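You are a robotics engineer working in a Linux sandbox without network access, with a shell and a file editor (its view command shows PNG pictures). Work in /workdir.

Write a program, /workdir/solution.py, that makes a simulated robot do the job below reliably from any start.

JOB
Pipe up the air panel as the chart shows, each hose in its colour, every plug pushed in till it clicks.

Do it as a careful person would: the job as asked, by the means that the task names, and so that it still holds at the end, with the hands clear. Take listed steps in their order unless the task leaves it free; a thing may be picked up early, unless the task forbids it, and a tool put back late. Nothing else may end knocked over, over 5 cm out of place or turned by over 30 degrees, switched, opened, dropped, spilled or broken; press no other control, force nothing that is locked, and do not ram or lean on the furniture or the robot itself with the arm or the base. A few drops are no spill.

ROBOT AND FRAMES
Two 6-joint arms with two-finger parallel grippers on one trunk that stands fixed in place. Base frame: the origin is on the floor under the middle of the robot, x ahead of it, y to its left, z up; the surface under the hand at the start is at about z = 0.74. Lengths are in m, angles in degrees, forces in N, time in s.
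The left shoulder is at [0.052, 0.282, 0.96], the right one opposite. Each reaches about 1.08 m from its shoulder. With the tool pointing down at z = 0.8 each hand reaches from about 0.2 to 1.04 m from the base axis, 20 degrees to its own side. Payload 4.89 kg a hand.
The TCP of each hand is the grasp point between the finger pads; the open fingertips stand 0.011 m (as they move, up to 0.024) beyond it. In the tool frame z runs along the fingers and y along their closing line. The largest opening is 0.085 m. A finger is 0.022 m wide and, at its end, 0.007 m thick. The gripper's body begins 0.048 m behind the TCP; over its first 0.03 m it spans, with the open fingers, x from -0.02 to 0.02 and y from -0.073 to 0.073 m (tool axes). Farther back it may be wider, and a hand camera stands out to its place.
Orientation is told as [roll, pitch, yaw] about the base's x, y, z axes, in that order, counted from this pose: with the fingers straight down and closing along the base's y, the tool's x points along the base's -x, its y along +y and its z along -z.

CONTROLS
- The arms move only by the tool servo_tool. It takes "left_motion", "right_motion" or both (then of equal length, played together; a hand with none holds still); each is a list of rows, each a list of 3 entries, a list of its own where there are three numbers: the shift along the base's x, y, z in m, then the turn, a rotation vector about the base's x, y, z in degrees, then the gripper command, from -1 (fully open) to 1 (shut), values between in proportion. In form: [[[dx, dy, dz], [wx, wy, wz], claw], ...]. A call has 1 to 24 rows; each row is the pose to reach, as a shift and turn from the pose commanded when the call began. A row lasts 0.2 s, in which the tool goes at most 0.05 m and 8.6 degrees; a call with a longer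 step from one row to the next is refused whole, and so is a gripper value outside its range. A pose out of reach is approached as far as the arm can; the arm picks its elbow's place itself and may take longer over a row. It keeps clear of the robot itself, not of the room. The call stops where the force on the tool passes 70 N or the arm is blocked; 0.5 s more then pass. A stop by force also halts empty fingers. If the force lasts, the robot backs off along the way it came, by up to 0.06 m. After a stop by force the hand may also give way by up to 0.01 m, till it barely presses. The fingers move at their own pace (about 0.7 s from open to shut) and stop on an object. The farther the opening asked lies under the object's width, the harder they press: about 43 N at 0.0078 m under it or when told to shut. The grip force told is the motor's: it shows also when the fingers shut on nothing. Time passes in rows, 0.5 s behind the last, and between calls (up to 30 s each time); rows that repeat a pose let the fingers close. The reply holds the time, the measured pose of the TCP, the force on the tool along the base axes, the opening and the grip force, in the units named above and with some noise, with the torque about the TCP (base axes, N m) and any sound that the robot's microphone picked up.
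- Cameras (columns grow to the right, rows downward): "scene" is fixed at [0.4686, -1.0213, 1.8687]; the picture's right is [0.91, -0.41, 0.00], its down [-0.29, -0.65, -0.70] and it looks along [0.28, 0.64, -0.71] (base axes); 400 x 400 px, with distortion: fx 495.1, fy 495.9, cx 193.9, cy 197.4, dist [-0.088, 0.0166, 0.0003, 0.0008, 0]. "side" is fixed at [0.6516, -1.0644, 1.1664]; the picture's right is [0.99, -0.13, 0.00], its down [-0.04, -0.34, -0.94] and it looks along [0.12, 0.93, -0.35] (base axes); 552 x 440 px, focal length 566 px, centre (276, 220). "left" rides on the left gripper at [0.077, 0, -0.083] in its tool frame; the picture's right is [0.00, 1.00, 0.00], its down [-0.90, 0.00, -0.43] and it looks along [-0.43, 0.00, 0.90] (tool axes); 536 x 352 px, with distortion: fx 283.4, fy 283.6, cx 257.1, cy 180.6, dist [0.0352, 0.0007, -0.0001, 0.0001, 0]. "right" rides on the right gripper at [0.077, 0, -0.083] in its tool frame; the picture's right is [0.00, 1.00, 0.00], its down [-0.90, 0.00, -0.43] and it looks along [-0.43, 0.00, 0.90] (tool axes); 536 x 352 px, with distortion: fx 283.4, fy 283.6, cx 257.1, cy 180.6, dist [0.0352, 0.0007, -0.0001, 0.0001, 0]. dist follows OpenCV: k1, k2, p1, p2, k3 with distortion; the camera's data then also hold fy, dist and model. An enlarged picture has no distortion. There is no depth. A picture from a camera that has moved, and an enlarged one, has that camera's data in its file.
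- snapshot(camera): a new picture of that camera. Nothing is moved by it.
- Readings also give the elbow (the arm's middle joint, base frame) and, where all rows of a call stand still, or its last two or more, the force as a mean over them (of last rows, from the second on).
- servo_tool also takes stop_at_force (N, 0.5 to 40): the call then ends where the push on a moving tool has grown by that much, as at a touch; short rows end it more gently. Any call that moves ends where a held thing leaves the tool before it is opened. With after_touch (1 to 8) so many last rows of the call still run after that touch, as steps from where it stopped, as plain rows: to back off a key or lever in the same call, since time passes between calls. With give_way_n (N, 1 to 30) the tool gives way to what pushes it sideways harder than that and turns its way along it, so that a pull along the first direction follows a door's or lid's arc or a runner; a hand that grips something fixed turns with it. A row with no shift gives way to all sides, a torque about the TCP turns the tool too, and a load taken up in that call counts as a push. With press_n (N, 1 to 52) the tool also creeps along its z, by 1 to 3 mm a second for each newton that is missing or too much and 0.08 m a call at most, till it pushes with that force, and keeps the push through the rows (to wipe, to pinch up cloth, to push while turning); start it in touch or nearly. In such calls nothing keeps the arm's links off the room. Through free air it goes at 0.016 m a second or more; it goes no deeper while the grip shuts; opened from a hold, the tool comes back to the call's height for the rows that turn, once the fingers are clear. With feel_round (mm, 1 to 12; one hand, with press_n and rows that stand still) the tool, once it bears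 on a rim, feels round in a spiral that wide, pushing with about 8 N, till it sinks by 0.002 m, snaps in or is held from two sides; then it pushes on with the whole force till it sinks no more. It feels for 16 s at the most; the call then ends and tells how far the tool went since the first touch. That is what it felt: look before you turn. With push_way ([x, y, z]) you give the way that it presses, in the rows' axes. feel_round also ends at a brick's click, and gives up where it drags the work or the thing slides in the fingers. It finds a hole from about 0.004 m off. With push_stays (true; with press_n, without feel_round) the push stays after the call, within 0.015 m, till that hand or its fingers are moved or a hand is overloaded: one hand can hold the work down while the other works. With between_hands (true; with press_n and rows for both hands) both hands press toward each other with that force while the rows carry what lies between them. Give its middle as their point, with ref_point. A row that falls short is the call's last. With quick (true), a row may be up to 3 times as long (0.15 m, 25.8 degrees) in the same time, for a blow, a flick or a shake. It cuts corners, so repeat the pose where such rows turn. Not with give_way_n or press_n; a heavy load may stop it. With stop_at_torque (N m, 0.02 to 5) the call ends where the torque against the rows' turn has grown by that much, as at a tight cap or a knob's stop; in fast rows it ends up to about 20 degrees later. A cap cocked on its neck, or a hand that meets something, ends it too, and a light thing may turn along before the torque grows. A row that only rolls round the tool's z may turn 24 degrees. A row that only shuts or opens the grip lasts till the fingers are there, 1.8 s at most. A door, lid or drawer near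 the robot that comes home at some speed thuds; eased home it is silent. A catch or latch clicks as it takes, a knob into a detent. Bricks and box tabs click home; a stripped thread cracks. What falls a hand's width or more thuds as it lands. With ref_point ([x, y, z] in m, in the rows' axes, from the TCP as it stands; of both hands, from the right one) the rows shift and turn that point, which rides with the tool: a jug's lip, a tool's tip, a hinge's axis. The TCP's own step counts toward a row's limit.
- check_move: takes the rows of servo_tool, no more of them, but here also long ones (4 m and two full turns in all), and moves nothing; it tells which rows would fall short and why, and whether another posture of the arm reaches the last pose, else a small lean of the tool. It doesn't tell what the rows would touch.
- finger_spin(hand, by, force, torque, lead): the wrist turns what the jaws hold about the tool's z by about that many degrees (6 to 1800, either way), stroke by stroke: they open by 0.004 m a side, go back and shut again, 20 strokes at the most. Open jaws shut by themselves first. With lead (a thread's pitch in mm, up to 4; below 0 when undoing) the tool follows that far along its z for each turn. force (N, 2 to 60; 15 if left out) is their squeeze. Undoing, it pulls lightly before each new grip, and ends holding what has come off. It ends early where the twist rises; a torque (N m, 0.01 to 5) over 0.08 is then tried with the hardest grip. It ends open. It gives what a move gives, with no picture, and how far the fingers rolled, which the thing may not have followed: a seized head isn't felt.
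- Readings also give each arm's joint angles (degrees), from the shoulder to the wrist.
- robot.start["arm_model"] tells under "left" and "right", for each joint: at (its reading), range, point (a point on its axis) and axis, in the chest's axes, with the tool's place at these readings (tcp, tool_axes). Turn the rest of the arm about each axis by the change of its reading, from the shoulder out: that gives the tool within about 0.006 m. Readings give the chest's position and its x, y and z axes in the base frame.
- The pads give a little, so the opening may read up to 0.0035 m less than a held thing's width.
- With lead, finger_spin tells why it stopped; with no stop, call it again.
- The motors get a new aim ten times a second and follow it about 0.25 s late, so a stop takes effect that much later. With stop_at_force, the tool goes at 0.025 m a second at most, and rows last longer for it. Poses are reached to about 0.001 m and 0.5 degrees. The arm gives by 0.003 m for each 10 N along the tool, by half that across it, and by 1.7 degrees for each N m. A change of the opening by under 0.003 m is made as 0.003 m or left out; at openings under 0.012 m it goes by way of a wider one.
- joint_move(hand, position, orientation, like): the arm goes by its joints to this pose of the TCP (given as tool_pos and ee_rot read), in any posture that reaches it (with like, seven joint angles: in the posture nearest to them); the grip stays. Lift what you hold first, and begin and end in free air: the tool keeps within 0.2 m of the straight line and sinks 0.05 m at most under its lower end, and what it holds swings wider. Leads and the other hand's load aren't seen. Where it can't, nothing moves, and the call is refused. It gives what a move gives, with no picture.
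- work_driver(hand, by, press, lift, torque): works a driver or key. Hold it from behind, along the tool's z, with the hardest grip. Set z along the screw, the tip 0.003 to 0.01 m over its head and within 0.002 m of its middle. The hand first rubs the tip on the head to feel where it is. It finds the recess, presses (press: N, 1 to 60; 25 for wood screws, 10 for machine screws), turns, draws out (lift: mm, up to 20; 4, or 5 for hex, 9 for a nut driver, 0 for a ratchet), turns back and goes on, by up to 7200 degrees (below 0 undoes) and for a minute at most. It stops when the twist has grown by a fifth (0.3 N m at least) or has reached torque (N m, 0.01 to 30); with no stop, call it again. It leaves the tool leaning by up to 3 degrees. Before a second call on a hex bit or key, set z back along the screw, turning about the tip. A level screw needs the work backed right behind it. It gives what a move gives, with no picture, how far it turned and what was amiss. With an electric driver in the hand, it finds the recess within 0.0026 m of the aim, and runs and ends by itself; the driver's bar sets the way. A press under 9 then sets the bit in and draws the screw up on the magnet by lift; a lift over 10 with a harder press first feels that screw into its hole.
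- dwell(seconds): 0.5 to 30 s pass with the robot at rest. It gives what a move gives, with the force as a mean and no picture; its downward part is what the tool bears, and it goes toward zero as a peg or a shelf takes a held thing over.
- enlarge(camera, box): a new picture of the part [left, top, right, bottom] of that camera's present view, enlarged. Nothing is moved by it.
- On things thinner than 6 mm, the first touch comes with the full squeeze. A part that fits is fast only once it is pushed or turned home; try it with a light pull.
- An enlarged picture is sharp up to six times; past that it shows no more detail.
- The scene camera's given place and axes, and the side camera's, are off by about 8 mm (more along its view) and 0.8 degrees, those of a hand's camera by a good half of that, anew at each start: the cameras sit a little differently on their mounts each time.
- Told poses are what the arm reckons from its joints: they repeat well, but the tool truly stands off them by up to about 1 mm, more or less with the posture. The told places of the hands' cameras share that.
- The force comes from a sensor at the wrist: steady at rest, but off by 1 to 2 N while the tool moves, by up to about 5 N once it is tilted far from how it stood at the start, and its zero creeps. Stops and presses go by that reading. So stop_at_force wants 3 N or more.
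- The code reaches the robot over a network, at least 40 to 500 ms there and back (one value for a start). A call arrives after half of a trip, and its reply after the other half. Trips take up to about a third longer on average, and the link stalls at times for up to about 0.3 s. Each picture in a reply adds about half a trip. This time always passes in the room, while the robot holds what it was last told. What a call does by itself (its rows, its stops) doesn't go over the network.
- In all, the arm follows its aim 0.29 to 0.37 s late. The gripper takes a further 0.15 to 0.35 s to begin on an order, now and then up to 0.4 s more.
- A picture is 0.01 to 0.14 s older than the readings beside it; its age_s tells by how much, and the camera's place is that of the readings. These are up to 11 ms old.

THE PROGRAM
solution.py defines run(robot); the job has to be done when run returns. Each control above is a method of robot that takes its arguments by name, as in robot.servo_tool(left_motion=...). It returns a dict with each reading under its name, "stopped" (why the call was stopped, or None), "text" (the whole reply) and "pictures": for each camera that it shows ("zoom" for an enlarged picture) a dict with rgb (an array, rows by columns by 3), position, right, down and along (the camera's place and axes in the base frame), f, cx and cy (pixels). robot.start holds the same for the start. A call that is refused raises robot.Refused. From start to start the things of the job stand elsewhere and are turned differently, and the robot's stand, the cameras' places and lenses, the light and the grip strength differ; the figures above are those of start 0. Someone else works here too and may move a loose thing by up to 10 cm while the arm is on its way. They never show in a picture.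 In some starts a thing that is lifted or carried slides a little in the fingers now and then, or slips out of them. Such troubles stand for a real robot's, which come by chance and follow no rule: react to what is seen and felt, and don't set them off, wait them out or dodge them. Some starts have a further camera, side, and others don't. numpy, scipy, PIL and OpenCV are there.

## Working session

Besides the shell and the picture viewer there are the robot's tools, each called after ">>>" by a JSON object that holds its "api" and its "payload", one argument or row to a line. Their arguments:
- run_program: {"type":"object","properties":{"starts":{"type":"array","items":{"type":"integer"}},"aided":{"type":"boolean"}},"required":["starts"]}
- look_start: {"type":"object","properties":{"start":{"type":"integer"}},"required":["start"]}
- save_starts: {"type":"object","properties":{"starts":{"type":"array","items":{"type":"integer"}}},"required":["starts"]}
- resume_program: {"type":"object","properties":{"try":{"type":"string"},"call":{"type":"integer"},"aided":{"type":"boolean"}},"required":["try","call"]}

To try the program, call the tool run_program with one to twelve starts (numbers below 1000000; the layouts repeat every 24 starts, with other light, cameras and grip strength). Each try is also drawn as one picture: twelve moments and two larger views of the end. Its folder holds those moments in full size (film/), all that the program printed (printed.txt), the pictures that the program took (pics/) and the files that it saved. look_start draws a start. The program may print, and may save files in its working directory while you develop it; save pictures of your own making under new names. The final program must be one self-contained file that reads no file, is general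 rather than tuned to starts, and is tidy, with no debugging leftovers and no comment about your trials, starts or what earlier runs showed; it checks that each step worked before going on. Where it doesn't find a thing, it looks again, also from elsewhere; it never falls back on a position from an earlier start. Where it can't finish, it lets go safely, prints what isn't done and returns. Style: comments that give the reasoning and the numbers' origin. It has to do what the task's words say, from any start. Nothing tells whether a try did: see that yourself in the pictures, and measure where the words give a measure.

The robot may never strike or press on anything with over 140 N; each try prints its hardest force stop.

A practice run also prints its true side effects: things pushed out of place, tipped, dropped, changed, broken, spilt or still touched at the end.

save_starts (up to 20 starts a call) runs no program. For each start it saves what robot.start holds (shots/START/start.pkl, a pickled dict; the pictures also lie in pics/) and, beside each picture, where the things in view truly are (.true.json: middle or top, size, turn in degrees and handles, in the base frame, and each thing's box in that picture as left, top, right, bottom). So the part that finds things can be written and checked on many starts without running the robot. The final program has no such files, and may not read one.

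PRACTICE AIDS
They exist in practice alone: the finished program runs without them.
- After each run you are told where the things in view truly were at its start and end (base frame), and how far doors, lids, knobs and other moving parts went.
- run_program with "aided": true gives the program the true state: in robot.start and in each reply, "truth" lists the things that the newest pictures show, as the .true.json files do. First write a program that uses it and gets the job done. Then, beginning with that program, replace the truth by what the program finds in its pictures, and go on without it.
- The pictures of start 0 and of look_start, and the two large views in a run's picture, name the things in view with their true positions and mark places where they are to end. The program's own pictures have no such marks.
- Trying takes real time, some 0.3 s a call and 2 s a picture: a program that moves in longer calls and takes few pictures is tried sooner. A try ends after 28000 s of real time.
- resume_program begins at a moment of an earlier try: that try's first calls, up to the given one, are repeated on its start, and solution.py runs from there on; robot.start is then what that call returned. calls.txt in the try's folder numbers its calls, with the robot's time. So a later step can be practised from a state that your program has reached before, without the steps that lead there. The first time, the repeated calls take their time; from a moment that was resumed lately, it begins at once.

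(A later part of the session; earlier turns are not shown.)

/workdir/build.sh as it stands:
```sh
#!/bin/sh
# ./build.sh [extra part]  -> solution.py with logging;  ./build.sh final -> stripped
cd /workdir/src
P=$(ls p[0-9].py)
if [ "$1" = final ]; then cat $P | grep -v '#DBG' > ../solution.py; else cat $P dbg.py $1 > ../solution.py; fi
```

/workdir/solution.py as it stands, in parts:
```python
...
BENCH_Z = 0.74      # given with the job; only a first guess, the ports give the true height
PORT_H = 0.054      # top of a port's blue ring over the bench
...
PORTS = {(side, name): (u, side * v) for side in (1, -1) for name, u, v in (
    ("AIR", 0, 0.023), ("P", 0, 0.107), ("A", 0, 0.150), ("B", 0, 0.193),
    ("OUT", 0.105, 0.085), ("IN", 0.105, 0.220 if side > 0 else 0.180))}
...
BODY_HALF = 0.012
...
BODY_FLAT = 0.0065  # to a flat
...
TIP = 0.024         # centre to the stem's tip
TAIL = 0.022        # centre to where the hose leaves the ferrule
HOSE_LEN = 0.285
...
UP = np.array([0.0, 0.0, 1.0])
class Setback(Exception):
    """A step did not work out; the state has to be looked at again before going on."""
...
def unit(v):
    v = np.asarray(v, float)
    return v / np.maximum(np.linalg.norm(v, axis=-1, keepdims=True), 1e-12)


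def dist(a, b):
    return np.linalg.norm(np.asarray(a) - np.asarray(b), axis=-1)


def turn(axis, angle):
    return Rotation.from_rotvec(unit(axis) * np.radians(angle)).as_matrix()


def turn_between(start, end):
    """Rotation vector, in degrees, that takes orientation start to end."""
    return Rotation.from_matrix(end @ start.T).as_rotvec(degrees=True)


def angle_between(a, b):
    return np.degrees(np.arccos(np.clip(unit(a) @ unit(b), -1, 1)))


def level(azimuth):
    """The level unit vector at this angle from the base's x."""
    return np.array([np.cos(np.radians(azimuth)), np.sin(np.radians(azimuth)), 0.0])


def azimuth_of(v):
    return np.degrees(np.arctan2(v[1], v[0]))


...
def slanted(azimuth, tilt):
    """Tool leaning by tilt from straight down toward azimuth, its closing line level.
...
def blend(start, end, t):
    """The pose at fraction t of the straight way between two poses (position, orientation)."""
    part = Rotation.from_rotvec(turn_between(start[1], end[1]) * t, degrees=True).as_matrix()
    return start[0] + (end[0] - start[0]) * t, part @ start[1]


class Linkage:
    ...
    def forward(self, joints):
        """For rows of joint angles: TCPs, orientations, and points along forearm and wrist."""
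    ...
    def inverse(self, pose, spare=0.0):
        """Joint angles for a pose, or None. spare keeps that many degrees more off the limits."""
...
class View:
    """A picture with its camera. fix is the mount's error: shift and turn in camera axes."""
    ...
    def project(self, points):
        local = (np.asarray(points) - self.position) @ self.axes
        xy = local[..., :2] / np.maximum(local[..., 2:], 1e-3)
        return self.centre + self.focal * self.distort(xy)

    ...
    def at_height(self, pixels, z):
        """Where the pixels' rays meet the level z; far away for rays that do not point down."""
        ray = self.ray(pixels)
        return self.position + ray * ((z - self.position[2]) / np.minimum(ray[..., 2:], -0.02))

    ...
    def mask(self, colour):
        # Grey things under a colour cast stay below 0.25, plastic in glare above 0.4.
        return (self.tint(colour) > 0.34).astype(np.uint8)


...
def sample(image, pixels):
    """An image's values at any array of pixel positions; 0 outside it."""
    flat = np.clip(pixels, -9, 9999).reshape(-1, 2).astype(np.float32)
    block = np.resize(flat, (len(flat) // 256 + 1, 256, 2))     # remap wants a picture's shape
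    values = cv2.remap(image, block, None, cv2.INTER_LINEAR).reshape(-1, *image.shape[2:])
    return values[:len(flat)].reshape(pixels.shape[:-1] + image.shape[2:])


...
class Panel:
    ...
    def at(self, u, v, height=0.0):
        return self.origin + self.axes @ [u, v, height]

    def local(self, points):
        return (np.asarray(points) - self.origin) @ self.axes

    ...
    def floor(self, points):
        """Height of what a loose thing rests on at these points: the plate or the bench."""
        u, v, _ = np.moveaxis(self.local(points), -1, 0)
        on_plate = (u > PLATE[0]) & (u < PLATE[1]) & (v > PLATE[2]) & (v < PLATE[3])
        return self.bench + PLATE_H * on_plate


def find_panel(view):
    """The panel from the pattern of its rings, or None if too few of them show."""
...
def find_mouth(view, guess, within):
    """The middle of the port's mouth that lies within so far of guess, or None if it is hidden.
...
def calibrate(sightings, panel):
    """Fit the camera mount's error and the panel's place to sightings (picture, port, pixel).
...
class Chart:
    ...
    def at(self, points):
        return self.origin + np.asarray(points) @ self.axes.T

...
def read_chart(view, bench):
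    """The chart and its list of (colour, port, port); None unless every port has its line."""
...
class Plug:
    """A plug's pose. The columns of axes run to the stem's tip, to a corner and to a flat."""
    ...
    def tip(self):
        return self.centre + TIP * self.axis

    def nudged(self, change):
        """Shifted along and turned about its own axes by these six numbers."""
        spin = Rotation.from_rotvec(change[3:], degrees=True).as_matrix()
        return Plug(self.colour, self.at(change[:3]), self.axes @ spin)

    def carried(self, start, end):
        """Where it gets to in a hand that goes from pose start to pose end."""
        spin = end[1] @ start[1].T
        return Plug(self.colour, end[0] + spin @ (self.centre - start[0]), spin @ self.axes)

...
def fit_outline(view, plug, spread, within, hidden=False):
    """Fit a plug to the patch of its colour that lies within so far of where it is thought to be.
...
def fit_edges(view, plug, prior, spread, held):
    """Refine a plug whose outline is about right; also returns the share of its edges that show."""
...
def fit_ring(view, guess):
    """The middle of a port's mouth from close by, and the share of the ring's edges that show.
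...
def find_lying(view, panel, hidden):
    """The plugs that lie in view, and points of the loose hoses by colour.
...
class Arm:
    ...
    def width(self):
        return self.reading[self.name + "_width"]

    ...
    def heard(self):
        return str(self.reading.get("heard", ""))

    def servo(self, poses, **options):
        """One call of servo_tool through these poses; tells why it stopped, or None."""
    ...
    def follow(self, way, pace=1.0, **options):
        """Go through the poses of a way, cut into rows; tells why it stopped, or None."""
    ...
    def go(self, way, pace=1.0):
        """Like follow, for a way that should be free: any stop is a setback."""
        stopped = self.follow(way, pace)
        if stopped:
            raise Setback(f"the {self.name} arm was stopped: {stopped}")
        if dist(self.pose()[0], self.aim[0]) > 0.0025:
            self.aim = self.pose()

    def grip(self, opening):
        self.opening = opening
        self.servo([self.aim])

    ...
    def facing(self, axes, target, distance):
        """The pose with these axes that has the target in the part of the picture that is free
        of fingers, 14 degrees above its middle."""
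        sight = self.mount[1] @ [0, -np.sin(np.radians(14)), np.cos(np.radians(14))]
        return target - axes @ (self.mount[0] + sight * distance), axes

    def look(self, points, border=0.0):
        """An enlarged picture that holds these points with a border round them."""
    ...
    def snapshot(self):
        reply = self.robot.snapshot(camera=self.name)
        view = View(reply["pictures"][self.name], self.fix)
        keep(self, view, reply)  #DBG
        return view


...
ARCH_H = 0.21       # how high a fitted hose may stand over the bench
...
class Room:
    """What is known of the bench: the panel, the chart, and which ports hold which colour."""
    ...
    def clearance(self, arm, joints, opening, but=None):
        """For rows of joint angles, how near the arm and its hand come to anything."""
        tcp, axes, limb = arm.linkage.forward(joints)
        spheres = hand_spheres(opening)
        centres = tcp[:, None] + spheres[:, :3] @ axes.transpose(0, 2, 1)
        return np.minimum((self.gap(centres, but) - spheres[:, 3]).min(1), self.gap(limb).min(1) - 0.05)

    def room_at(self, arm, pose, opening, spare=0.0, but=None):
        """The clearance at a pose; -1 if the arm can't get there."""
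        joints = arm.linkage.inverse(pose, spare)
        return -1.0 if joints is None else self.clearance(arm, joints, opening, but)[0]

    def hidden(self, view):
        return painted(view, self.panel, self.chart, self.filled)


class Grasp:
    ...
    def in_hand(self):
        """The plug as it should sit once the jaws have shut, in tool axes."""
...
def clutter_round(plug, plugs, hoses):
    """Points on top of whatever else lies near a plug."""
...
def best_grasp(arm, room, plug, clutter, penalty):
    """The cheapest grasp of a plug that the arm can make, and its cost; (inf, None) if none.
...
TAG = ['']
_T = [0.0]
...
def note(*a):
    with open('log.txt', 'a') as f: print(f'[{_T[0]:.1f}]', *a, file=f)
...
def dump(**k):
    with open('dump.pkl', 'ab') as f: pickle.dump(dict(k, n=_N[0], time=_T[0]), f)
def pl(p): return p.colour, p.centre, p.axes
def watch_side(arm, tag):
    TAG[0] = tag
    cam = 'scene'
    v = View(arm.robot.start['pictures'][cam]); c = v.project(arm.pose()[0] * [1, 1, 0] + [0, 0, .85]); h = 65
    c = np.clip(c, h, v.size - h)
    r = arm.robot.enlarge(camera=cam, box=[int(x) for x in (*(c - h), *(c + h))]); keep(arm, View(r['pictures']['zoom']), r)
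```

```bash
cd /workdir; cat > src/p5.py <<'E'


# ---------------------------------------------------------------------------------------------
# One arm getting about and looking round
# ---------------------------------------------------------------------------------------------

def straight(start, end):
    """Poses 2 cm apart along the straight way from start to end."""
    count = int(dist(start[0], end[0]) / 0.02) + 1
    return [blend(start, end, (k + 1) / count) for k in range(count)]


def shifted(pose, shift):
    return pose[0] + shift, pose[1]


class Scout:
    """An arm that knows the room: it plans its ways and finds things."""

    def __init__(self, arm, room):
        self.arm, self.room, self.side = arm, room, arm.side
        self.panel = None

    def joints_along(self, poses):
        """Joint angles from the present aim through these poses, each leg straight in the
        joints; None if a pose is out of reach."""
        marks = [self.arm.linkage.inverse(pose) for pose in poses]
        if any(mark is None for mark in marks):
            return None
        start = self.arm.linkage.inverse(self.arm.aim, -1)
        marks = [self.arm.joints() if start is None else start] + marks
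        legs = [np.linspace(a, b, int(np.abs(b - a).max() / 2) + 2)[1:] for a, b in zip(marks, marks[1:])]
        return np.concatenate([marks[:1]] + legs)

    def drive(self, choices, pace=1.0):
        """Go the first of these ways that is as clear as its two ends allow, else the clearest."""
        best, most = None, 0.0
        for poses in choices:
            joints = self.joints_along(poses)
            if joints is None:
                continue
            gaps = self.room.clearance(self.arm, joints, max(self.arm.opening, self.arm.width()))
            if gaps.min() > min(0.015, gaps[0] - 0.001, gaps[-1] - 0.001):
                best = joints
                break
            if gaps.min() > most:
                best, most = joints, gaps.min()
        if best is None:
            raise Setback(f"the {self.arm.name} arm has no clear way")
        tcp, axes, _ = self.arm.linkage.forward(best[1:])
        self.arm.go(zip(tcp, axes), pace)

    def reachable(self, pose):
        """The pose, drawn toward the arm's foot as far as it takes to be reached."""
        back = unit((self.arm.linkage.foot - pose[0]) * [1, 1, 0])
        for distance in np.arange(0, 0.3, 0.02):
            if self.arm.linkage.inverse(shifted(pose, back * distance), 1) is not None:
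                return shifted(pose, back * distance)
        return pose

    def raised(self, pose, height):
        lift = (self.panel.bench if self.panel else BENCH_Z) + height - pose[0][2]
        return self.reachable(shifted(pose, UP * lift)) if lift > 0 else pose

    def travel(self, pose, hop=False):
        """Go to a pose over the top of the fitted hoses; a short hop may stay low."""
        start = self.arm.aim
        choices = []
        for height in (0,) * hop + (ARCH_H + 0.05, ARCH_H + 0.13, ARCH_H + 0.21):
            up, over = self.raised(start, height), self.raised(pose, height)
            choices += [straight(start, up) + [over] + straight(over, pose), [up, over, pose]]
        self.drive(choices)

    def park(self):
        """Out of the other arm's way, and clear of the bench."""
        self.travel((np.array([0.45, 0.55 * self.side, 1.1]), slanted(0, 0)))

    def vantage(self, target, distance, azimuths, tilt):
        """A pose that faces the target, tilted more than asked only where reach demands it."""
        for lean, farther, azimuth in itertools.product(range(tilt, 56, 5), (1, 1.2), azimuths):
            pose = self.arm.facing(slanted(azimuth, lean), target, distance * farther)
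            if self.room.room_at(self.arm, pose, self.arm.opening, 2) > 0.02:
                return pose
        return None

    def visit(self, target, distance, azimuths, tilt, hop=False):
        """Go and face a target; tells whether that could be done."""
        pose = self.vantage(target, distance, azimuths, tilt)
        if pose is not None:
            self.travel(pose, hop)
        return pose is not None

    def locate_panel(self):
        """Find the panel, and calibrate this hand's camera on its ports."""
        arm, side = self.arm, self.side
        TAG[0] = 'over'  #DBG
        if self.room.panel:
            spots = [self.room.panel.at(0.05, 0.1 * side + v, PORT_H) for v in (0, -0.1, 0.1)]
        else:
            spots = [[x, y * side, BENCH_Z + PORT_H] for x in (0.72, 0.55, 0.88) for y in (0.15, -0.05, 0.35)]
        for spot in spots:
            if self.visit(np.array(spot), 0.42, [0], 0):
                views = [arm.snapshot()]
                panel = find_panel(views[0])
                if panel:
                    break
        else:
            raise Setback("the panel was not found")
        self.room.panel = panel
        # Views from three sides tell a shift of the mount from a turn; a near one fixes its depth.
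        TAG[0] = 'cal'  #DBG
        middle = panel.at(0.05, 0.11 * side, PORT_H)
        for azimuth, tilt, distance in ((90 * side, -30, 0.32), (-80 * side, 25, 0.30), (0, 30, 0.27)):
            if self.visit(middle, distance, [panel.yaw + azimuth], tilt):
                views.append(arm.look(middle, 0.12))
        near = panel.port((side, "A"))
        if self.visit(near, 0.17, [panel.yaw], 10, hop=True):
            views.append(arm.look(near, 0.045))
        fix = arm.fix
        for within in (0.012, 0.003):
            sightings = []
            for view, key in itertools.product([View(view.picture, fix) for view in views], PORTS):
                mouth = None if key in self.room.filled else find_mouth(view, panel.port(key), within)
                if mouth is not None:
                    sightings.append((view.picture, key, view.project(mouth)))
            if len(sightings) < 10 or len({id(picture) for picture, _, _ in sightings}) < 3:
                raise Setback("too few ports were seen to calibrate the camera")
            fix, panel, miss = calibrate(sightings, panel)
            note('cal', len(sightings), fix, panel.origin, panel.yaw, miss)  #DBG
        if miss > 0.001:
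            raise Setback("the views of the panel do not agree")
        arm.fix, self.panel, self.room.panel = fix, panel, panel
        dump(kind='cal', arm=arm.name, origin=panel.origin, yaw=panel.yaw)  #DBG

    def study_chart(self):
        """Read the chart behind the panel; returns its list of (colour, port, port)."""
        TAG[0] = 'chart'  #DBG
        for v, distance in ((0, 0.55), (-0.15, 0.6), (0.15, 0.6), (0, 0.45), (-0.35, 0.6), (0.35, 0.6)):
            target = self.panel.at(0.45, v, 0.11)
            if self.visit(target, distance, [self.panel.yaw], 35):
                found = read_chart(self.arm.snapshot(), self.panel.bench)
                found = found or read_chart(self.arm.look(target, 0.22), self.panel.bench)
                if found:
                    self.room.chart, wiring = found
                    dump(kind='chart', origin=found[0].origin, yaw=found[0].yaw)  #DBG
                    return wiring
        raise Setback("the chart could not be read")

    def scan(self, spot, distance, border):
        """The plugs and hoses that lie round a spot, seen from as steeply above as can be."""
        toward = azimuth_of(spot - self.arm.linkage.foot)
        if not self.visit(spot, distance, [self.panel.yaw, toward], -10):
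            return [], {}
        view = self.arm.look(spot, border)
        plugs, hoses = find_lying(view, self.panel, self.room.hidden(view))
        note('scan', spot, [(p.colour, self.panel.local(p.centre).round(3).tolist(), round(azimuth_of(p.axis)), round(p.sure, 2)) for p in plugs])  #DBG
        return plugs, hoses


# ---------------------------------------------------------------------------------------------
# One arm fitting hoses
# ---------------------------------------------------------------------------------------------

HOME = np.zeros(3), np.eye(3)
STEM_LEN = TIP - BODY_HALF


class Fitter(Scout):
    """An arm that takes plugs and puts them into ports."""

    def __init__(self, arm, room):
        super().__init__(arm, room)
        self.held = None    # the plug in the hand, in tool axes
        self.spare = {}     # per colour, where the other half's hose was last seen to end

    def outboard(self, u, v, height=0.0):
        """A place on this arm's half, v counted outward."""
        return self.panel.at(u, v * self.side, height)

    def choose(self, spots, distance, border, rate):
        """Scan spots till a plug shows that can go straight to its port, or one that can be
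        shifted has and two spots are done. rate(plug) is the extra cost of taking that plug."""
        best = np.inf, None
        self.arm.opening = Arm.FULL_OPENING
        for count, spot in enumerate(spots):
            plugs, hoses = self.scan(spot, distance, border)
            for plug in plugs:
                extra = rate(plug) + (6 if plug.sure < 0.2 else 0)
                if extra < np.inf:
                    cost, grasp = best_grasp(self.arm, self.room, plug, clutter_round(plug, plugs, hoses), lambda _: extra)
                    note('option', plug.centre, round(cost, 2), grasp and (grasp.twist, grasp.tilt, grasp.direct))  #DBG
                    best = min(best, (cost, grasp), key=lambda option: option[0])
            if best[0] < (0.7 if count == 0 else 7):
                break
        if best[1] is None:
            raise Setback("no plug was found that could be taken")
        return best[1]

    def choose_hose(self, colour):
        """A grasp of either end of this half's loose hose of a colour."""
        others = []

        def rate(plug):
            if plug.colour != colour:
                return np.inf
            if any(dist(plug.centre, self.panel.port(key)) < 0.0 for key in self.room.filled):
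                return np.inf
            # A hose lies nearly straight, so its middle is half its length behind a plug.
            middle = self.panel.local(plug.centre - plug.axis * (HOSE_LEN / 2 + TAIL))
            if middle[1] * self.side < 0 and not self.done_beyond(colour):
                others.append(plug.centre)
                self.spare[colour] = others
                return np.inf
            return 0

        TAG[0] = 'survey ' + colour  #DBG
        places = [(0.24, 0.42), (0.24, 0.10), (0.02, 0.46), (0.02, 0.14), (0.40, 0.50), (0.2, 0.66), (0.2, -0.2)]
        if self.laid:
            places.insert(0, places.pop(2))
        return self.choose([self.outboard(*place) for place in places], 0.40, 0.15, rate)

    laid = False

    def done_beyond(self, colour):
        """Whether the other half has its hose of this colour already."""
        return any(key[0] != self.side and held == colour for key, held in self.room.filled.items())

    def trail_end(self, key):
        """Where a hose's loose end should lie once the other is in this port: outward of it, in
        line with the lane between the two rows of ports."""
        return self.outboard(0.052, abs(PORTS[key][1]) + 0.25)

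    def choose_end(self, colour, key):
        """A grasp of the loose end of the hose that hangs on this port."""
        port = self.panel.port(key)

        def rate(plug):
            tail = plug.centre - TAIL * plug.axis
            if plug.colour != colour or dist(tail, port + UP * (BODY_HALF + TAIL)) > HOSE_LEN + 0.015:
                return np.inf
            return np.inf if any(dist(plug.centre, other) < 0.03 for other in self.spare.get(colour, [])) else 0

        TAG[0] = 'end ' + colour  #DBG
        around = [port * [1, 1, 0] + self.panel.bench * UP + 0.16 * level(self.panel.yaw + a * self.side)
                  for a in (90, 30, -30, -90)]
        return self.choose([self.trail_end(key)] + around, 0.32, 0.12, rate)

    def take(self, grasp):
        """Look at the plug again from close by and grip it; returns the grasp that was made."""
        arm, plug = self.arm, grasp.plug
        TAG[0] = 'close ' + plug.colour  #DBG
        azimuth = azimuth_of(-plug.axis) + grasp.twist
        arm.opening = 0.06
        if not self.visit(plug.centre, 0.2, [azimuth, self.panel.yaw], -20):
            raise Setback("the plug can't be seen from close by")
        view = arm.look(plug.centre, 0.05)
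        plugs, hoses = find_lying(view, self.panel, self.room.hidden(view))
        same = [p for p in plugs if p.colour == plug.colour and dist(p.centre, plug.centre) < 0.03]
        if not same:
            raise Setback("the plug is no longer where it was")
        seen = min(same, key=lambda p: dist(p.centre, plug.centre))
        if seen.sure < 0.2 and seen.axis @ plug.axis < 0:
            seen = seen.nudged([0, 0, 0, 0, 0, 180])
        seen.centre = view.at_height(view.project(seen.centre), self.panel.floor(seen.centre) + BODY_FLAT)
        cost, grasp = best_grasp(arm, self.room, seen, clutter_round(seen, plugs, hoses), lambda _: 0)
        if grasp is None:
            raise Setback("the plug can't be reached")
        note('grasp', seen.centre, azimuth_of(seen.axis), 'moved', seen.centre - plug.centre, round(cost, 2), grasp.twist, grasp.tilt, grasp.opening, grasp.direct)  #DBG
        dump(kind='grasp', plug=pl(seen), pose=grasp.pose)  #DBG
        arm.opening = grasp.opening
        self.travel(shifted(grasp.pose, 0.03 * UP), hop=True)
        arm.go([shifted(grasp.pose, 0.016 * UP)])
        arm.follow([grasp.pose], stop_at_force=5)
        note('down', arm.pose()[0] - grasp.pose[0])  #DBG
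        if arm.pose()[0][2] > grasp.pose[0][2] + 0.0055:
            raise Setback("the fingers came down on something")
        arm.grip(0)
        # Over the flats a body is 13 mm wide, over the corners 15 mm; the pads give a little.
        if not 0.0115 < arm.width() < 0.0165:
            raise Setback(f"the fingers shut to {arm.width():.4f} m, which is no plug")
        self.held = grasp.in_hand()
        if arm.width() < 0.0141:
            self.held = self.held.nudged([0, 0, 0, 30, 0, 0])
        return grasp

    def measure(self, view):
        """Find how the plug sits in the hand now."""
        pose = self.arm.pose()
        thought = self.held.carried(HOME, pose)
        spread = np.array([0.005, 0.002, 0.003, 10, 8, 2])
        best, most = None, 0.0
        # If it has slid or swung between the pads, another first guess finds it.
        for swing in (0, 15, -15, 30, -30):
            prior = Plug(thought.colour, thought.centre, turn(pose[1][:, 1], swing) @ thought.axes)
            outline = fit_outline(view, prior, spread * [1, 1, 1, 0.1, 0.5, 1], 0.010)
            if outline is None:
                break
            plug, share = fit_edges(view, outline[0], prior, spread, True)
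            note('measure', swing, round(share, 2), (plug.centre - thought.centre) @ thought.axes * 1000, turn_between(thought.axes, plug.axes) @ thought.axes)  #DBG
            if share > most:
                best, most = plug, share
            if most > 0.62:
                break
        if most < 0.4:
            raise Setback("the plug does not show between the fingers")
        dump(kind='measure', plug=pl(best), share=most)  #DBG
        self.held = best.carried(pose, HOME)

    def check_hold(self):
        TAG[0] = 'held'  #DBG
        self.measure(self.arm.look(self.held.carried(HOME, self.arm.pose()).centre, 0.028))

    def holding(self, azimuth, pitch, centre):
        """The pose that has the held plug's centre there, and its stem pitch degrees below level
        with the hose leaving toward azimuth."""
        slant = np.degrees(np.arctan2(self.held.axis[0], self.held.axis[2]))
        axes = slanted(azimuth, slant - 90 + pitch)
        wanted = -level(azimuth) * np.cos(np.radians(pitch)) - UP * np.sin(np.radians(pitch))
        axis = axes @ self.held.axis
        axes = turn(np.cross(axis, wanted), angle_between(axis, wanted)) @ axes
        return centre - axes @ self.held.centre, axes

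    def over_port(self, azimuth, mouth, height):
        """The pose that stands the held plug with its tip so high over a port's mouth."""
        return self.holding(azimuth, 90, mouth + UP * (height + TIP))

    def approach(self, key, azimuths):
        """The first of these azimuths from which the held plug can be pushed home there."""
        gaps = [min(self.room.room_at(self.arm, self.over_port(self.panel.yaw + azimuth, self.panel.port(key), height),
                                      0.026, 2, key) for height in (-STEM_LEN, 0.06)) for azimuth in azimuths]
        note('approach', key, np.round(gaps, 4))  #DBG
        best = np.argmax(np.minimum(gaps, 0.008))
        if gaps[best] < 0.001:
            raise Setback("the plug sits so that it can't be brought to its port")
        return self.panel.yaw + azimuths[best]

    def lift_clear(self):
        """Lift the held plug till the hose's other end hangs free, and stand the hand upright."""
        start = self.arm.aim
        up = self.raised(start, 0.18)
        top = self.raised((start[0], slanted(azimuth_of(np.cross(start[1][:, 1], UP)), 0)), 0.37)
        self.drive([straight(start, up) + [top], [up, top]], 0.7)

    def trail(self, key, azimuth):
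        """Bring a hanging hose's upper plug to its port, and so lay the rest of it out."""
        port, end = self.panel.port(key), self.trail_end(key)
        outward = self.panel.axes[:, 1] * self.side
        # The hose bows over to the front of the upright plug, and hangs 0.05 ahead of it.
        far = end + 0.07 * outward - 0.04 * level(azimuth)
        lane = end - 0.25 * outward
        high = self.raised((far, slanted(azimuth, 0)), 0.37)
        self.drive([[high, self.holding(azimuth, 90, far + 0.33 * UP)]], 0.7)
        watch_side(self.arm, 'hang')  #DBG
        way = [far + 0.26 * UP, far - 0.03 * outward + 0.20 * UP, lane + 0.16 * outward + 0.15 * UP,
               lane + 0.13 * UP, port + (TIP + 0.03) * UP]
        self.drive([[self.holding(azimuth, 90, point) for point in way]], 0.5)

    def bring_round(self, first, key, azimuth):
        """Bring a hose's second plug to its port, never far enough from the first to pull."""
        anchor, start = self.panel.port(first), self.arm.aim
        away = unit((start[0] - anchor) * [1, 1, 0])
        heading = azimuth_of(np.cross(start[1][:, 1], UP))
        hub = anchor + 0.17 * away + 0.12 * UP
        over = self.panel.port(key) + (TIP + 0.07) * UP
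        up = shifted(start, 0.06 * UP)
        way = straight(start, up) + [self.holding(heading, 30, hub), self.holding(azimuth, 70, (hub + over) / 2 + 0.02 * UP),
                                     self.holding(azimuth, 90, over)]
        self.drive([way], 0.6)

    def line_up(self, key, azimuth):
        """Stand the held plug's tip 7 mm over the port's mouth, judging both in one picture."""
        arm, mouth = self.arm, self.panel.port(key)
        TAG[0] = f'port {key}'  #DBG
        arm.go([self.over_port(azimuth, mouth, 0.008)], 0.5)
        for _ in range(3):
            view = arm.look([mouth, self.held.carried(HOME, arm.pose()).centre], 0.016)
            self.measure(view)
            seen, share = fit_ring(view, self.panel.port(key))
            note('ring', (seen - self.panel.port(key)) @ turn(UP, azimuth) * 1000, round(share, 2))  #DBG
            dump(kind='ring', seen=seen, port=self.panel.port(key), share=share, azimuth=azimuth)  #DBG
            if share > 0.5:
                sight = unit(seen - view.position)
                mouth = seen - 0.5 * sight * ((seen - self.panel.port(key)) @ sight)
            wanted = self.over_port(azimuth, mouth, 0.007)
            miss = dist(wanted[0], arm.pose()[0])
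            swing = np.linalg.norm(turn_between(wanted[1], arm.pose()[1]))
            if self.room.room_at(arm, self.over_port(azimuth, mouth, -STEM_LEN), 0.026, but=key) < 0:
                raise Setback("the plug has slid so that it can't be pushed home")
            arm.go([wanted], 0.5)
            if miss < 0.004 and swing < 4:
                break
        return mouth

    def push_home(self, key, azimuth):
        """Put the held plug into a port and push till it clicks."""
        arm = self.arm

        def depth():
            return mouth[2] - self.held.carried(HOME, arm.pose()).tip()[2]

        for attempt in range(3):
            mouth = self.line_up(key, azimuth)
            # The stem slides in for 6 mm with under 8 N; a hard push on the rim would throw it out
            # of the fingers. So it is tried gently first, and felt for if it bears on the rim.
            arm.follow([self.over_port(azimuth, mouth, -0.007)], stop_at_force=7)
            note('probe', depth(), (self.held.carried(HOME, arm.pose()).tip() - mouth) @ turn(UP, azimuth) * 1000, (arm.force() @ turn(UP, azimuth)).round(1))  #DBG
            clicked = "snap" in arm.heard()
            if depth() < 0.0035 and not clicked:
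                arm.servo([arm.aim] * 2, press_n=9, push_way=[0, 0, -1], feel_round=4)
                note('felt', depth(), (self.held.carried(HOME, arm.pose()).tip() - mouth) @ turn(UP, azimuth) * 1000)  #DBG
                clicked = "snap" in arm.heard()
            # The catch takes about 14 N; the job allows for up to 30.
            for force in (24, 34):
                if depth() > 0.0035 and not clicked and arm.width() > 0.0115:
                    arm.follow([shifted(arm.aim, -UP * (STEM_LEN + 0.012 - depth()))], stop_at_force=force)
                    note('push', force, depth())  #DBG
                    clicked = "snap" in arm.heard()
            if arm.width() < 0.0115:
                raise Setback("the plug slipped out of the fingers")
            if clicked:
                return
            arm.follow([shifted(arm.aim, UP * (depth() + 0.008))], stop_at_force=12)
        raise Setback("the plug did not click")

    def let_go(self):
        """Open a little, and draw the fingers back the way they point."""
        self.arm.grip(0.026)
        self.held = None
        self.arm.go([shifted(self.arm.aim, 0.02 * UP - 0.04 * self.arm.aim[1][:, 2])], 0.6)

    def stands_in(self, view, key, colour):
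        """Whether the picture shows a plug of this colour seated in the port."""
        points = self.panel.port(key) + np.outer(np.linspace(0.004, 0.018, 8), UP)
        return np.mean(sample(view.mask(colour), view.project(points))) > 0.6

    def plug_in(self, key, azimuth):
        colour = self.held.colour
        self.push_home(key, azimuth)
        self.room.filled[key] = colour
        self.let_go()
        TAG[0] = 'seated'  #DBG
        if not self.stands_in(self.arm.look(self.panel.port(key) + BODY_HALF * UP, 0.04), key, colour):
            note('NOT SEEN SEATED')  #DBG

    def lay_down(self, anchor=None):
        """Lay the held plug where it can be taken straight to a port, its hose drawn out behind."""
        arm = self.arm
        start = arm.aim
        if anchor is None:
            self.lift_clear()
            spot, heading = self.outboard(0.0, 0.40), self.panel.yaw + 50 * self.side
            way = [spot + 0.30 * level(heading) + 0.35 * UP, spot + 0.29 * level(heading) + 0.28 * UP,
                   spot + 0.18 * level(heading) + 0.14 * UP]
            first = []
        else:
            spot, heading = self.trail_end(anchor), self.panel.yaw - 90 * self.side
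            way = [self.panel.port(anchor) + 0.15 * unit((point - self.panel.port(anchor)) * [1, 1, 0]) + 0.14 * UP
                   for point in (start[0], spot)]
            first = straight(start, shifted(start, 0.06 * UP))
        spot[2] = self.panel.floor(spot) + BODY_FLAT
        # Held the other way round, the hand faces the other way to lay the plug the same.
        flipped = self.held.axis[0] < 0
        slant = np.degrees(np.arctan2(self.held.axis[0], self.held.axis[2]))
        low = slanted(heading + 180 * flipped, slant + (90 if flipped else -90))
        upright = slanted(heading + 180 * flipped, 0)
        down = spot - low @ self.held.centre, low
        self.drive([first + [self.reachable((point, upright)) for point in way] + [shifted(down, 0.03 * UP)]], 0.6)
        arm.follow([shifted(down, -0.002 * UP)], stop_at_force=4)
        arm.grip(0.026)
        self.held = None
        arm.go([shifted(arm.aim, 0.04 * UP)], 0.6)
        self.laid = anchor is None

    def recover(self, anchor):
        """After a setback, get the hand empty and free."""
        arm = self.arm
        if self.held is not None and arm.width() > 0.0115:
            try:
                self.lay_down(anchor)
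                return
            except Setback:
                pass
        self.held = None
        arm.grip(max(0.026, arm.width()))
        arm.follow([self.reachable(shifted(arm.aim, 0.04 * UP))], 0.6)

    def fit_first(self, colour, key):
        grasp = self.take(self.choose_hose(colour))
        self.laid = False
        if not grasp.direct:
            return self.lay_down()
        self.lift_clear()
        self.check_hold()
        azimuth = self.approach(key, [a * self.side for a in (0, -20, 20, -40, -60)])
        self.trail(key, azimuth)
        self.plug_in(key, azimuth)

    def fit_second(self, colour, first, key):
        grasp = self.take(self.choose_end(colour, first))
        if not grasp.direct:
            return self.lay_down(first)
        self.arm.go([shifted(self.arm.aim, 0.02 * UP)], 0.6)
        self.check_hold()
        back_row = PORTS[key][0] > 0
        azimuth = self.approach(key, [-a * self.side for a in ((90, 75, 105, 60, 45) if back_row else (65, 50, 30, 0))])
        self.bring_round(first, key, azimuth)
        self.plug_in(key, azimuth)

    def fit_hose(self, colour, first, second):
        for _ in range(10):
            anchor = first if first in self.room.filled else None
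            try:
                if anchor is None:
                    self.fit_first(colour, first)
                elif second not in self.room.filled:
                    self.fit_second(colour, first, second)
                else:
                    return
            except Setback as setback:
                print(f"{colour} hose to {second[1] if anchor else first[1]}: {setback}")
                note('SETBACK', setback)  #DBG
                watch_side(self.arm, 'setback')  #DBG
                self.recover(anchor)


# ---------------------------------------------------------------------------------------------
# The job
# ---------------------------------------------------------------------------------------------

def run(robot):
    room = Room()
    fitters = [Fitter(Arm(robot, name), room) for name in ("right", "left")]
    fitters[1].park()
    wiring = None
    for fitter in fitters:
        fitter.locate_panel()
        wiring = wiring or fitter.study_chart()
        # Each hose starts in the front row, and the innermost go first, so that the hand never
        # has to reach across a fitted one.
        hoses = [(colour, *sorted(ends, key=lambda key: np.abs(PORTS[key]).tolist())) for colour, *ends in wiring]
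        for colour, first, second in sorted(hoses, key=lambda hose: abs(PORTS[hose[1]][1])):
            if first[0] == fitter.side:
                fitter.fit_hose(colour, first, second)
        fitter.park()
    print("filled", len(room.filled), "time", _T[0])  #DBG
E
./build.sh; python3 -c "import solution"; python3 - <<'E'
from solution import *
R=slanted(37,-45); print(azimuth_of(np.cross(R[:,1],UP)))
E
```

```text
37.0
```

>>> {"api": "run_program", "payload": {
  "starts": [0,2],
  "aided": true
}}

```text
start 0: the program ran to its end; ended at 744 s after 381 calls; force stops 0; side effects: none; picture: runs/011_start0/film.png
truly, at the start (base frame, m): blue air hose middle [0.857, 0.149, 0.743]; blue plug middle [0.852, -0.018, 0.746], turned -173.0 degrees; blue plug middle [0.862, 0.317, 0.746], turned -173.0 degrees; green air hose middle [0.886, 0.074, 0.743]; green plug middle [0.864, -0.092, 0.746], turned 180.0 degrees; green plug middle [0.908, 0.241, 0.746], turned 179.0 degrees; orange air hose middle [0.961, 0.16, 0.743]; orange plug middle [0.925, -0.005, 0.746], turned 178.0 degrees; orange plug middle [0.996, 0.324, 0.746], turned 177.0 degrees; blue air hose middle [0.904, -0.317, 0.744]; blue plug middle [0.902, -0.149, 0.746], turned -155.0 degrees; blue plug middle [0.907, -0.485, 0.746], turned 176.0 degrees; green air hose middle [0.95, -0.377, 0.743]; green plug middle [0.954, -0.209, 0.746], turned 179.0 degrees; green plug middle [0.947, -0.545, 0.746], turned 179.0 degrees; orange air hose middle [0.905, -0.29, 0.743]
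truly, at the end (base frame, m): blue air hose middle [0.7, -0.032, 0.822]; blue plug middle [0.665, 0.007, 0.8], turned 54.0 degrees; blue plug middle [0.665, -0.077, 0.8], turned 91.0 degrees; green air hose middle [0.73, 0.004, 0.884]; green plug middle [0.77, -0.015, 0.8], turned 29.0 degrees; green plug middle [0.665, 0.05, 0.8], turned 1.0 degrees; orange air hose middle [0.739, 0.098, 0.884]; orange plug middle [0.77, 0.12, 0.8], turned 29.0 degrees; orange plug middle [0.665, 0.093, 0.8], turned -1.0 degrees; blue air hose middle [0.693, -0.242, 0.8]; blue plug middle [0.747, -0.364, 0.755], turned 94.0 degrees; blue plug middle [0.665, -0.123, 0.802], turned 174.0 degrees; green air hose middle [0.721, -0.19, 0.879]; green plug middle [0.77, -0.185, 0.8], turned 137.0 degrees; green plug middle [0.665, -0.25, 0.8], turned -152.0 degrees; orange air hose middle [0.734, -0.268, 0.883]
blue hose to P: the plug sits so that it can't be brought to its port
green hose to OUT: the right arm was stopped: stopped in row 6 (right hand): the held thing left the tool; the commanded pose is now the measured one
blue hose to AIR: the plug has slid so that it can't be pushed home
filled 12 time 743.7

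start 2: the program ran to its end; ended at 962 s after 470 calls; force stops 0; side effects: none; picture: runs/011_start2/film.png
truly, at the start (base frame, m): blue air hose middle [0.89, 0.107, 0.743]; blue plug middle [0.906, -0.061, 0.746], turned -166.0 degrees; blue plug middle [0.874, 0.274, 0.746], turned -166.0 degrees; green air hose middle [0.852, 0.192, 0.743]; green plug middle [0.88, 0.026, 0.746], turned -163.0 degrees; green plug middle [0.824, 0.357, 0.746], turned -164.0 degrees; orange air hose middle [0.943, 0.161, 0.743]; orange plug middle [0.922, -0.006, 0.746], turned -178.0 degrees; orange plug middle [0.964, 0.328, 0.746], turned -178.0 degrees; blue air hose middle [0.878, -0.356, 0.743]; blue plug middle [0.889, -0.188, 0.746], turned -175.0 degrees; blue plug middle [0.866, -0.523, 0.746], turned -175.0 degrees; green air hose middle [0.93, -0.336, 0.743]; green plug middle [0.931, -0.168, 0.746], turned -169.0 degrees; green plug middle [0.929, -0.504, 0.746], turned -170.0 degrees; orange air hose middle [0.846, -0.237, 0.743]
truly, at the end (base frame, m): blue air hose middle [0.72, -0.07, 0.82]; blue plug middle [0.665, -0.157, 0.8], turned -116.0 degrees; blue plug middle [0.839, -0.021, 0.748], turned -109.0 degrees; green air hose middle [0.721, 0.044, 0.881]; green plug middle [0.77, 0.035, 0.8], turned 34.0 degrees; green plug middle [0.665, 0.1, 0.8], turned -21.0 degrees; orange air hose middle [0.739, 0.148, 0.884]; orange plug middle [0.77, 0.17, 0.8], turned 30.0 degrees; orange plug middle [0.665, 0.143, 0.8], turned 0.0 degrees; blue air hose middle [0.693, -0.189, 0.797]; blue plug middle [0.737, -0.271, 0.758], turned 115.0 degrees; blue plug middle [0.665, -0.073, 0.803], turned 173.0 degrees; green air hose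 middle [0.719, -0.135, 0.873]; green plug middle [0.77, -0.135, 0.8], turned 153.0 degrees; green plug middle [0.665, -0.2, 0.8], turned -147.0 degrees; orange air hose middle [0.738, -0.229, 0.884]
blue hose to P: the plug has slid so that it can't be pushed home
blue hose to AIR: the plug is no longer where it was
blue hose to AIR: the plug is no longer where it was
blue hose to AIR: no plug was found that could be taken
blue hose to AIR: the plug is no longer where it was
blue hose to AIR: the plug is no longer where it was
blue hose to AIR: the fingers shut to 0.0000 m, which is no plug
blue hose to AIR: no plug was found that could be taken
blue hose to AIR: the fingers shut to 0.0000 m, which is no plug
blue hose to AIR: no plug was found that could be taken
blue hose to AIR: the fingers shut to 0.0000 m, which is no plug
filled 10 time 962.0
```

```bash
cd /workdir; grep -v "   [rl] n=" runs/011_start0/log.txt | cut -c1-230 | head -130
```

```text
[4.3]    pic k001 over
[8.2]    pic k002 cal
[13.9]    pic k003 cal
[17.6]    pic k004 cal
[19.4]    pic k005 cal
[19.4] cal 35 [ 0.0033  0.0041 -0.0036  0.0045  0.0045  0.0011] [ 0.6649 -0.0989  0.7397] -0.09664812286932323 0.00018318014721147022
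[19.4] cal 36 [ 0.0033  0.004  -0.0036  0.0045  0.0045  0.0012] [ 0.665  -0.0989  0.7397] -0.10369902895941016 0.00018510696030506963
[23.7]    pic k006 chart
[27.2]    pic k007 survey blue
[27.2] scan [ 0.9042 -0.5193  0.7397] [('blue', [0.242, -0.379, 0.007], -89, np.float32(0.55)), ('green', [0.283, -0.439, 0.007], -91, np.float32(0.64)), ('orange', [0.19, -0.343, 0.007], -103, np.float32(0.51))]
[27.2] option [ 0.9065 -0.4785  0.7462] 0.0 (0, -45, True)
[31.9]    pic k008 close blue
[31.9] grasp [ 0.9062 -0.4784  0.7462] -88.77959796821295 moved [-0.0003  0.     -0.    ] 0.0 0 -45 0.025 True
[36.8] down [-0.0005 -0.     -0.0002]
[42.0]    pic k009 held
[42.0] measure 0 0.7 [-0.539  -0.2755  1.3699] [ 2.4029  2.7835 -0.1671]
[42.0] approach (-1, 'AIR') [0.0183 0.0199 0.0154 0.0199 0.0199]
[48.6]    pic k010 hang
[55.0]    pic k011 port (-1, 'AIR')
[55.0] measure 0 0.75 [ 1.4433 -0.9968  1.2226] [-5.6122 -2.6624 -0.7488]
[55.0] ring [ 0.9002 -0.1424 -1.044 ] 0.69
[58.8] probe -0.0004701602085289691 [0.0211 0.196  0.4702] [ 0.7 -0.6  1.4]
[67.1] felt 0.005566531055549939 [-0.489   0.7047 -5.5665]
[68.8] push 24 0.011607902764216194
[72.1]    pic k012 seated
[75.5]    pic k013 end blue
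[75.5] scan [ 0.7165 -0.372   0.7397] [('blue', [0.111, -0.253, 0.013], 87, np.float32(0.08))]
[75.5] option [ 0.7759 -0.3523  0.7522] 6.0 (0, -45, True)
[77.8]    pic k014 end blue
[77.8] scan [ 0.6646 -0.2819  0.7397] []
[82.5]    pic k015 close blue
[82.5] grasp [ 0.7722 -0.3501  0.7522] 93.54964664949455 moved [-0.0036  0.0022 -0.    ] 0.0 0 -45 0.025 True
[87.3] down [ 0.0004 -0.0006  0.0017]
[89.9]    pic k016 held
[89.9] measure 0 0.5 [-2.086   3.8736  7.9464] [ -2.7171 -12.6769   0.6135]
[89.9] measure 15 0.57 [-1.8908  4.487   7.9169] [  2.9353 -25.7628  11.2331]
[89.9] measure -15 0.29 [-2.8879  3.4001  7.4477] [-4.8951 -4.9337 -4.2443]
[89.9] measure 30 0.5 [-1.8031  4.7717  8.6337] [  6.1265 -15.5799  18.3617]
[89.9] measure -30 0.57 [-1.2178  0.0116  4.9709] [-15.2401  22.2033  -8.8925]
[89.9] approach (-1, 'P') [-0.0058 -0.0033 -0.0159 -0.0178]
[89.9] SETBACK the plug sits so that it can't be brought to its port
[89.9]    pic k017 setback
[112.5]    pic k018 end blue
[112.5] scan [ 0.7165 -0.372   0.7397] []
[114.8]    pic k019 end blue
[114.8] scan [ 0.6646 -0.2819  0.7397] [('blue', [0.03, -0.287, 0.012], -9, np.float32(0.02))]
[114.8] option [ 0.6941 -0.3862  0.752 ] 9.1 (180, -20, False)
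[117.3]    pic k020 end blue
[117.3] scan [ 0.8033 -0.2021  0.7397] [('green', [0.199, 0.014, 0.006], -98, np.float32(0.68))]
[119.8]    pic k021 end blue
[119.8] scan [ 0.8036 -0.0421  0.7397] [('blue', [0.187, 0.088, 0.007], -92, np.float32(0.55)), ('green', [0.199, 0.014, 0.007], -96, np.float32(0.69)), ('orange', [0.26, 0.102, 0.006], -104, np.float32(0.53))]
[119.8] option [ 0.8519 -0.0116  0.7462] 3.6 (180, -20, False)
[124.7]    pic k022 close blue
[124.7] grasp [ 0.8523 -0.0121  0.7462] -91.2579860527226 moved [ 0.0004 -0.0005 -0.    ] 3.58 180 -45 0.025 False
[129.5] down [ 0.0004 -0.      0.0002]
[148.3]    pic k023 end blue
[148.3] scan [ 0.7165 -0.372   0.7397] [('blue', [0.027, -0.288, 0.013], -11, np.float32(0.16)), ('blue', [0.054, -0.272, 0.013], -95, np.float32(0.5))]
[148.3] option [ 0.6912 -0.3866  0.7522] 9.1 (180, -20, False)
[148.3] option [ 0.7184 -0.3712  0.7522] 0.3 (0, -40, True)
[153.0]    pic k024 close blue
[153.0] grasp [ 0.7178 -0.3721  0.7522] -95.77852887156658 moved [-0.0006 -0.001  -0.    ] 0.0 0 -45 0.025 True
[159.3] down [ 0.0002 -0.0007  0.0015]
[162.2]    pic k025 held
[162.2] measure 0 0.9 [-1.02   -0.6142  1.5935] [-1.0936  2.3372  0.7035]
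[162.2] approach (-1, 'P') [0.0132 0.0127 0.0116 0.0132]
[169.4]    pic k026 port (-1, 'P')
[169.4] measure 0 0.8 [ 1.126   0.0846 -0.6298] [ 3.9728 -2.0638  1.5568]
[169.4] ring [-1.457   0.4367  0.2822] 0.88
[173.4] probe 0.0052639394401338135 [-0.6714 -0.8235 -5.2639] [ 0.4 -0.7 -1.7]
[175.0] push 24 0.012026221037264473
[178.3]    pic k027 seated
[182.2]    pic k028 survey green
[182.2] scan [ 0.9042 -0.5193  0.7397] [('green', [0.283, -0.438, 0.007], -90, np.float32(0.64)), ('orange', [0.189, -0.345, 0.007], -107, np.float32(0.53))]
[182.2] option [ 0.9467 -0.5378  0.7462] 0.0 (0, -45, True)
[187.1]    pic k029 close green
[187.1] grasp [ 0.9466 -0.5383  0.7462] -90.90053650172479 moved [-0.0001 -0.0005 -0.    ] 0.0 0 -45 0.025 True
[191.9] down [-0.0002  0.0007  0.0018]
[197.1]    pic k030 held
[197.1] measure 0 0.8 [ 0.0702 -0.3092 -1.5384] [1.2686 1.8668 1.0307]
[197.1] approach (-1, 'A') [0.0134 0.0117 0.0066 0.0109 0.0127]
[203.5]    pic k031 hang
[210.1]    pic k032 port (-1, 'A')
[210.1] measure 0 0.65 [ 2.1398 -1.0367  0.5182] [16.0158 -4.6013 -0.1345]
[210.1] ring [-0.1613 -0.392  -0.5357] 0.85
[212.4]    pic k033 port (-1, 'A')
[212.4] measure 0 0.7 [-0.0787 -0.2935 -1.123 ] [ 0.362  -2.2906  0.6152]
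[212.4] ring [-0.497  -0.3089 -0.1173] 0.73
[216.1] probe 0.003529271264952727 [ 0.0999  0.2972 -3.5293] [ 0.2 -0.7  6.5]
[218.2] push 24 0.01208570250511154
[220.9]    pic k034 seated
[224.6]    pic k035 end green
[224.6] scan [ 0.7162 -0.499   0.7397] [('blue', [0.028, -0.282, 0.012], -19, np.float32(0.24)), ('green', [0.121, -0.325, 0.007], -94, np.float32(0.57))]
[224.6] option [ 0.7857 -0.4242  0.7463] 0.0 (0, -45, True)
[229.2]    pic k036 close green
[229.2] grasp [ 0.7843 -0.4263  0.7462] -90.88272003873631 moved [-0.0013 -0.0021 -0.0001] 0.0 0 -45 0.025 True
[233.9] down [ 0.0007 -0.0002 -0.0005]
[237.1]    pic k037 held
[237.1] measure 0 0.65 [-0.9288 -0.8108  5.883 ] [ 3.2319 19.3077 -0.1059]
[237.1] approach (-1, 'OUT') [0.0207 0.0206 0.0208 0.0206 0.0206]
[239.7] SETBACK the right arm was stopped: stopped in row 6 (right hand): the held thing left the tool; the commanded pose is now the measured one
[239.7]    pic k038 setback
[246.6]    pic k039 end green
[246.6] scan [ 0.7162 -0.499   0.7397] [('blue', [0.028, -0.282, 0.013], -20, np.float32(0.26))]
[248.9]    pic k040 end green
[248.9] scan [ 0.6644 -0.4089  0.7397] [('blue', [0.031, -0.284, 0.012], -14, np.float32(0.18))]
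[251.4]    pic k041 end green
[251.4] scan [ 0.8031 -0.3291  0.7397] [('green', [0.173, -0.324, 0.006], -66, np.float32(0.47)), ('orange', [0.189, -0.345, 0.007], -105, np.float32(0.6))]
[251.4] option [ 0.8376 -0.4228  0.7461] 0.0 (0, -45, True)
[256.7]    pic k042 close green
[256.7] grasp [ 0.8365 -0.4221  0.7462] -65.7275431388223 moved [-0.0011  0.0006  0.0001] 0.0 0 -45 0.025 True
[261.5] down [-0.0002  0.0004  0.    ]
[264.1]    pic k043 held
[264.1] measure 0 0.65 [-0.9322 -0.4385  4.3723] [11.8543 13.4477 -0.3344]
[264.1] approach (-1, 'OUT') [0.0203 0.0202 0.0204 0.0202 0.0161]
[271.1]    pic k044 port (-1, 'OUT')
[271.1] measure 0 0.75 [ 1.1489 -0.8489 -0.4006] [-1.8123 -0.5183 -1.0328]
[271.1] ring [-0.9054  0.7352 -0.0605] 1.0
[274.7] probe 0.005073385138834818 [ 0.1162  0.4563 -5.0734] [-0.1  0.7  6.3]
[276.5] push 24 0.011749598213016021
[279.5]    pic k045 seated
[283.9]    pic k046 survey orange
[283.9] scan [ 0.9042 -0.5193  0.7397] [('orange', [0.19, -0.346, 0.007], -106, np.float32(0.51))]
[283.9] option [ 0.8545 -0.445   0.7462] 0.0 (0, -45, True)
[288.4]    pic k047 close orange
[288.4] grasp [ 0.8541 -0.445   0.7462] -106.01687177875544 moved [-0.0004  0.     -0.    ] 0.0 0 -45 0.025 True
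[293.1] down [ 0.0004  0.0006 -0.0006]
[298.3]    pic k048 held
[298.3] measure 0 0.85 [-0.5775 -1.2969  1.5694] [ 0.7609  3.5051 -1.08  ]
[298.3] approach (-1, 'B') [0.0137 0.0137 0.0037 0.0138 0.0139]
[304.1]    pic k049 hang
```

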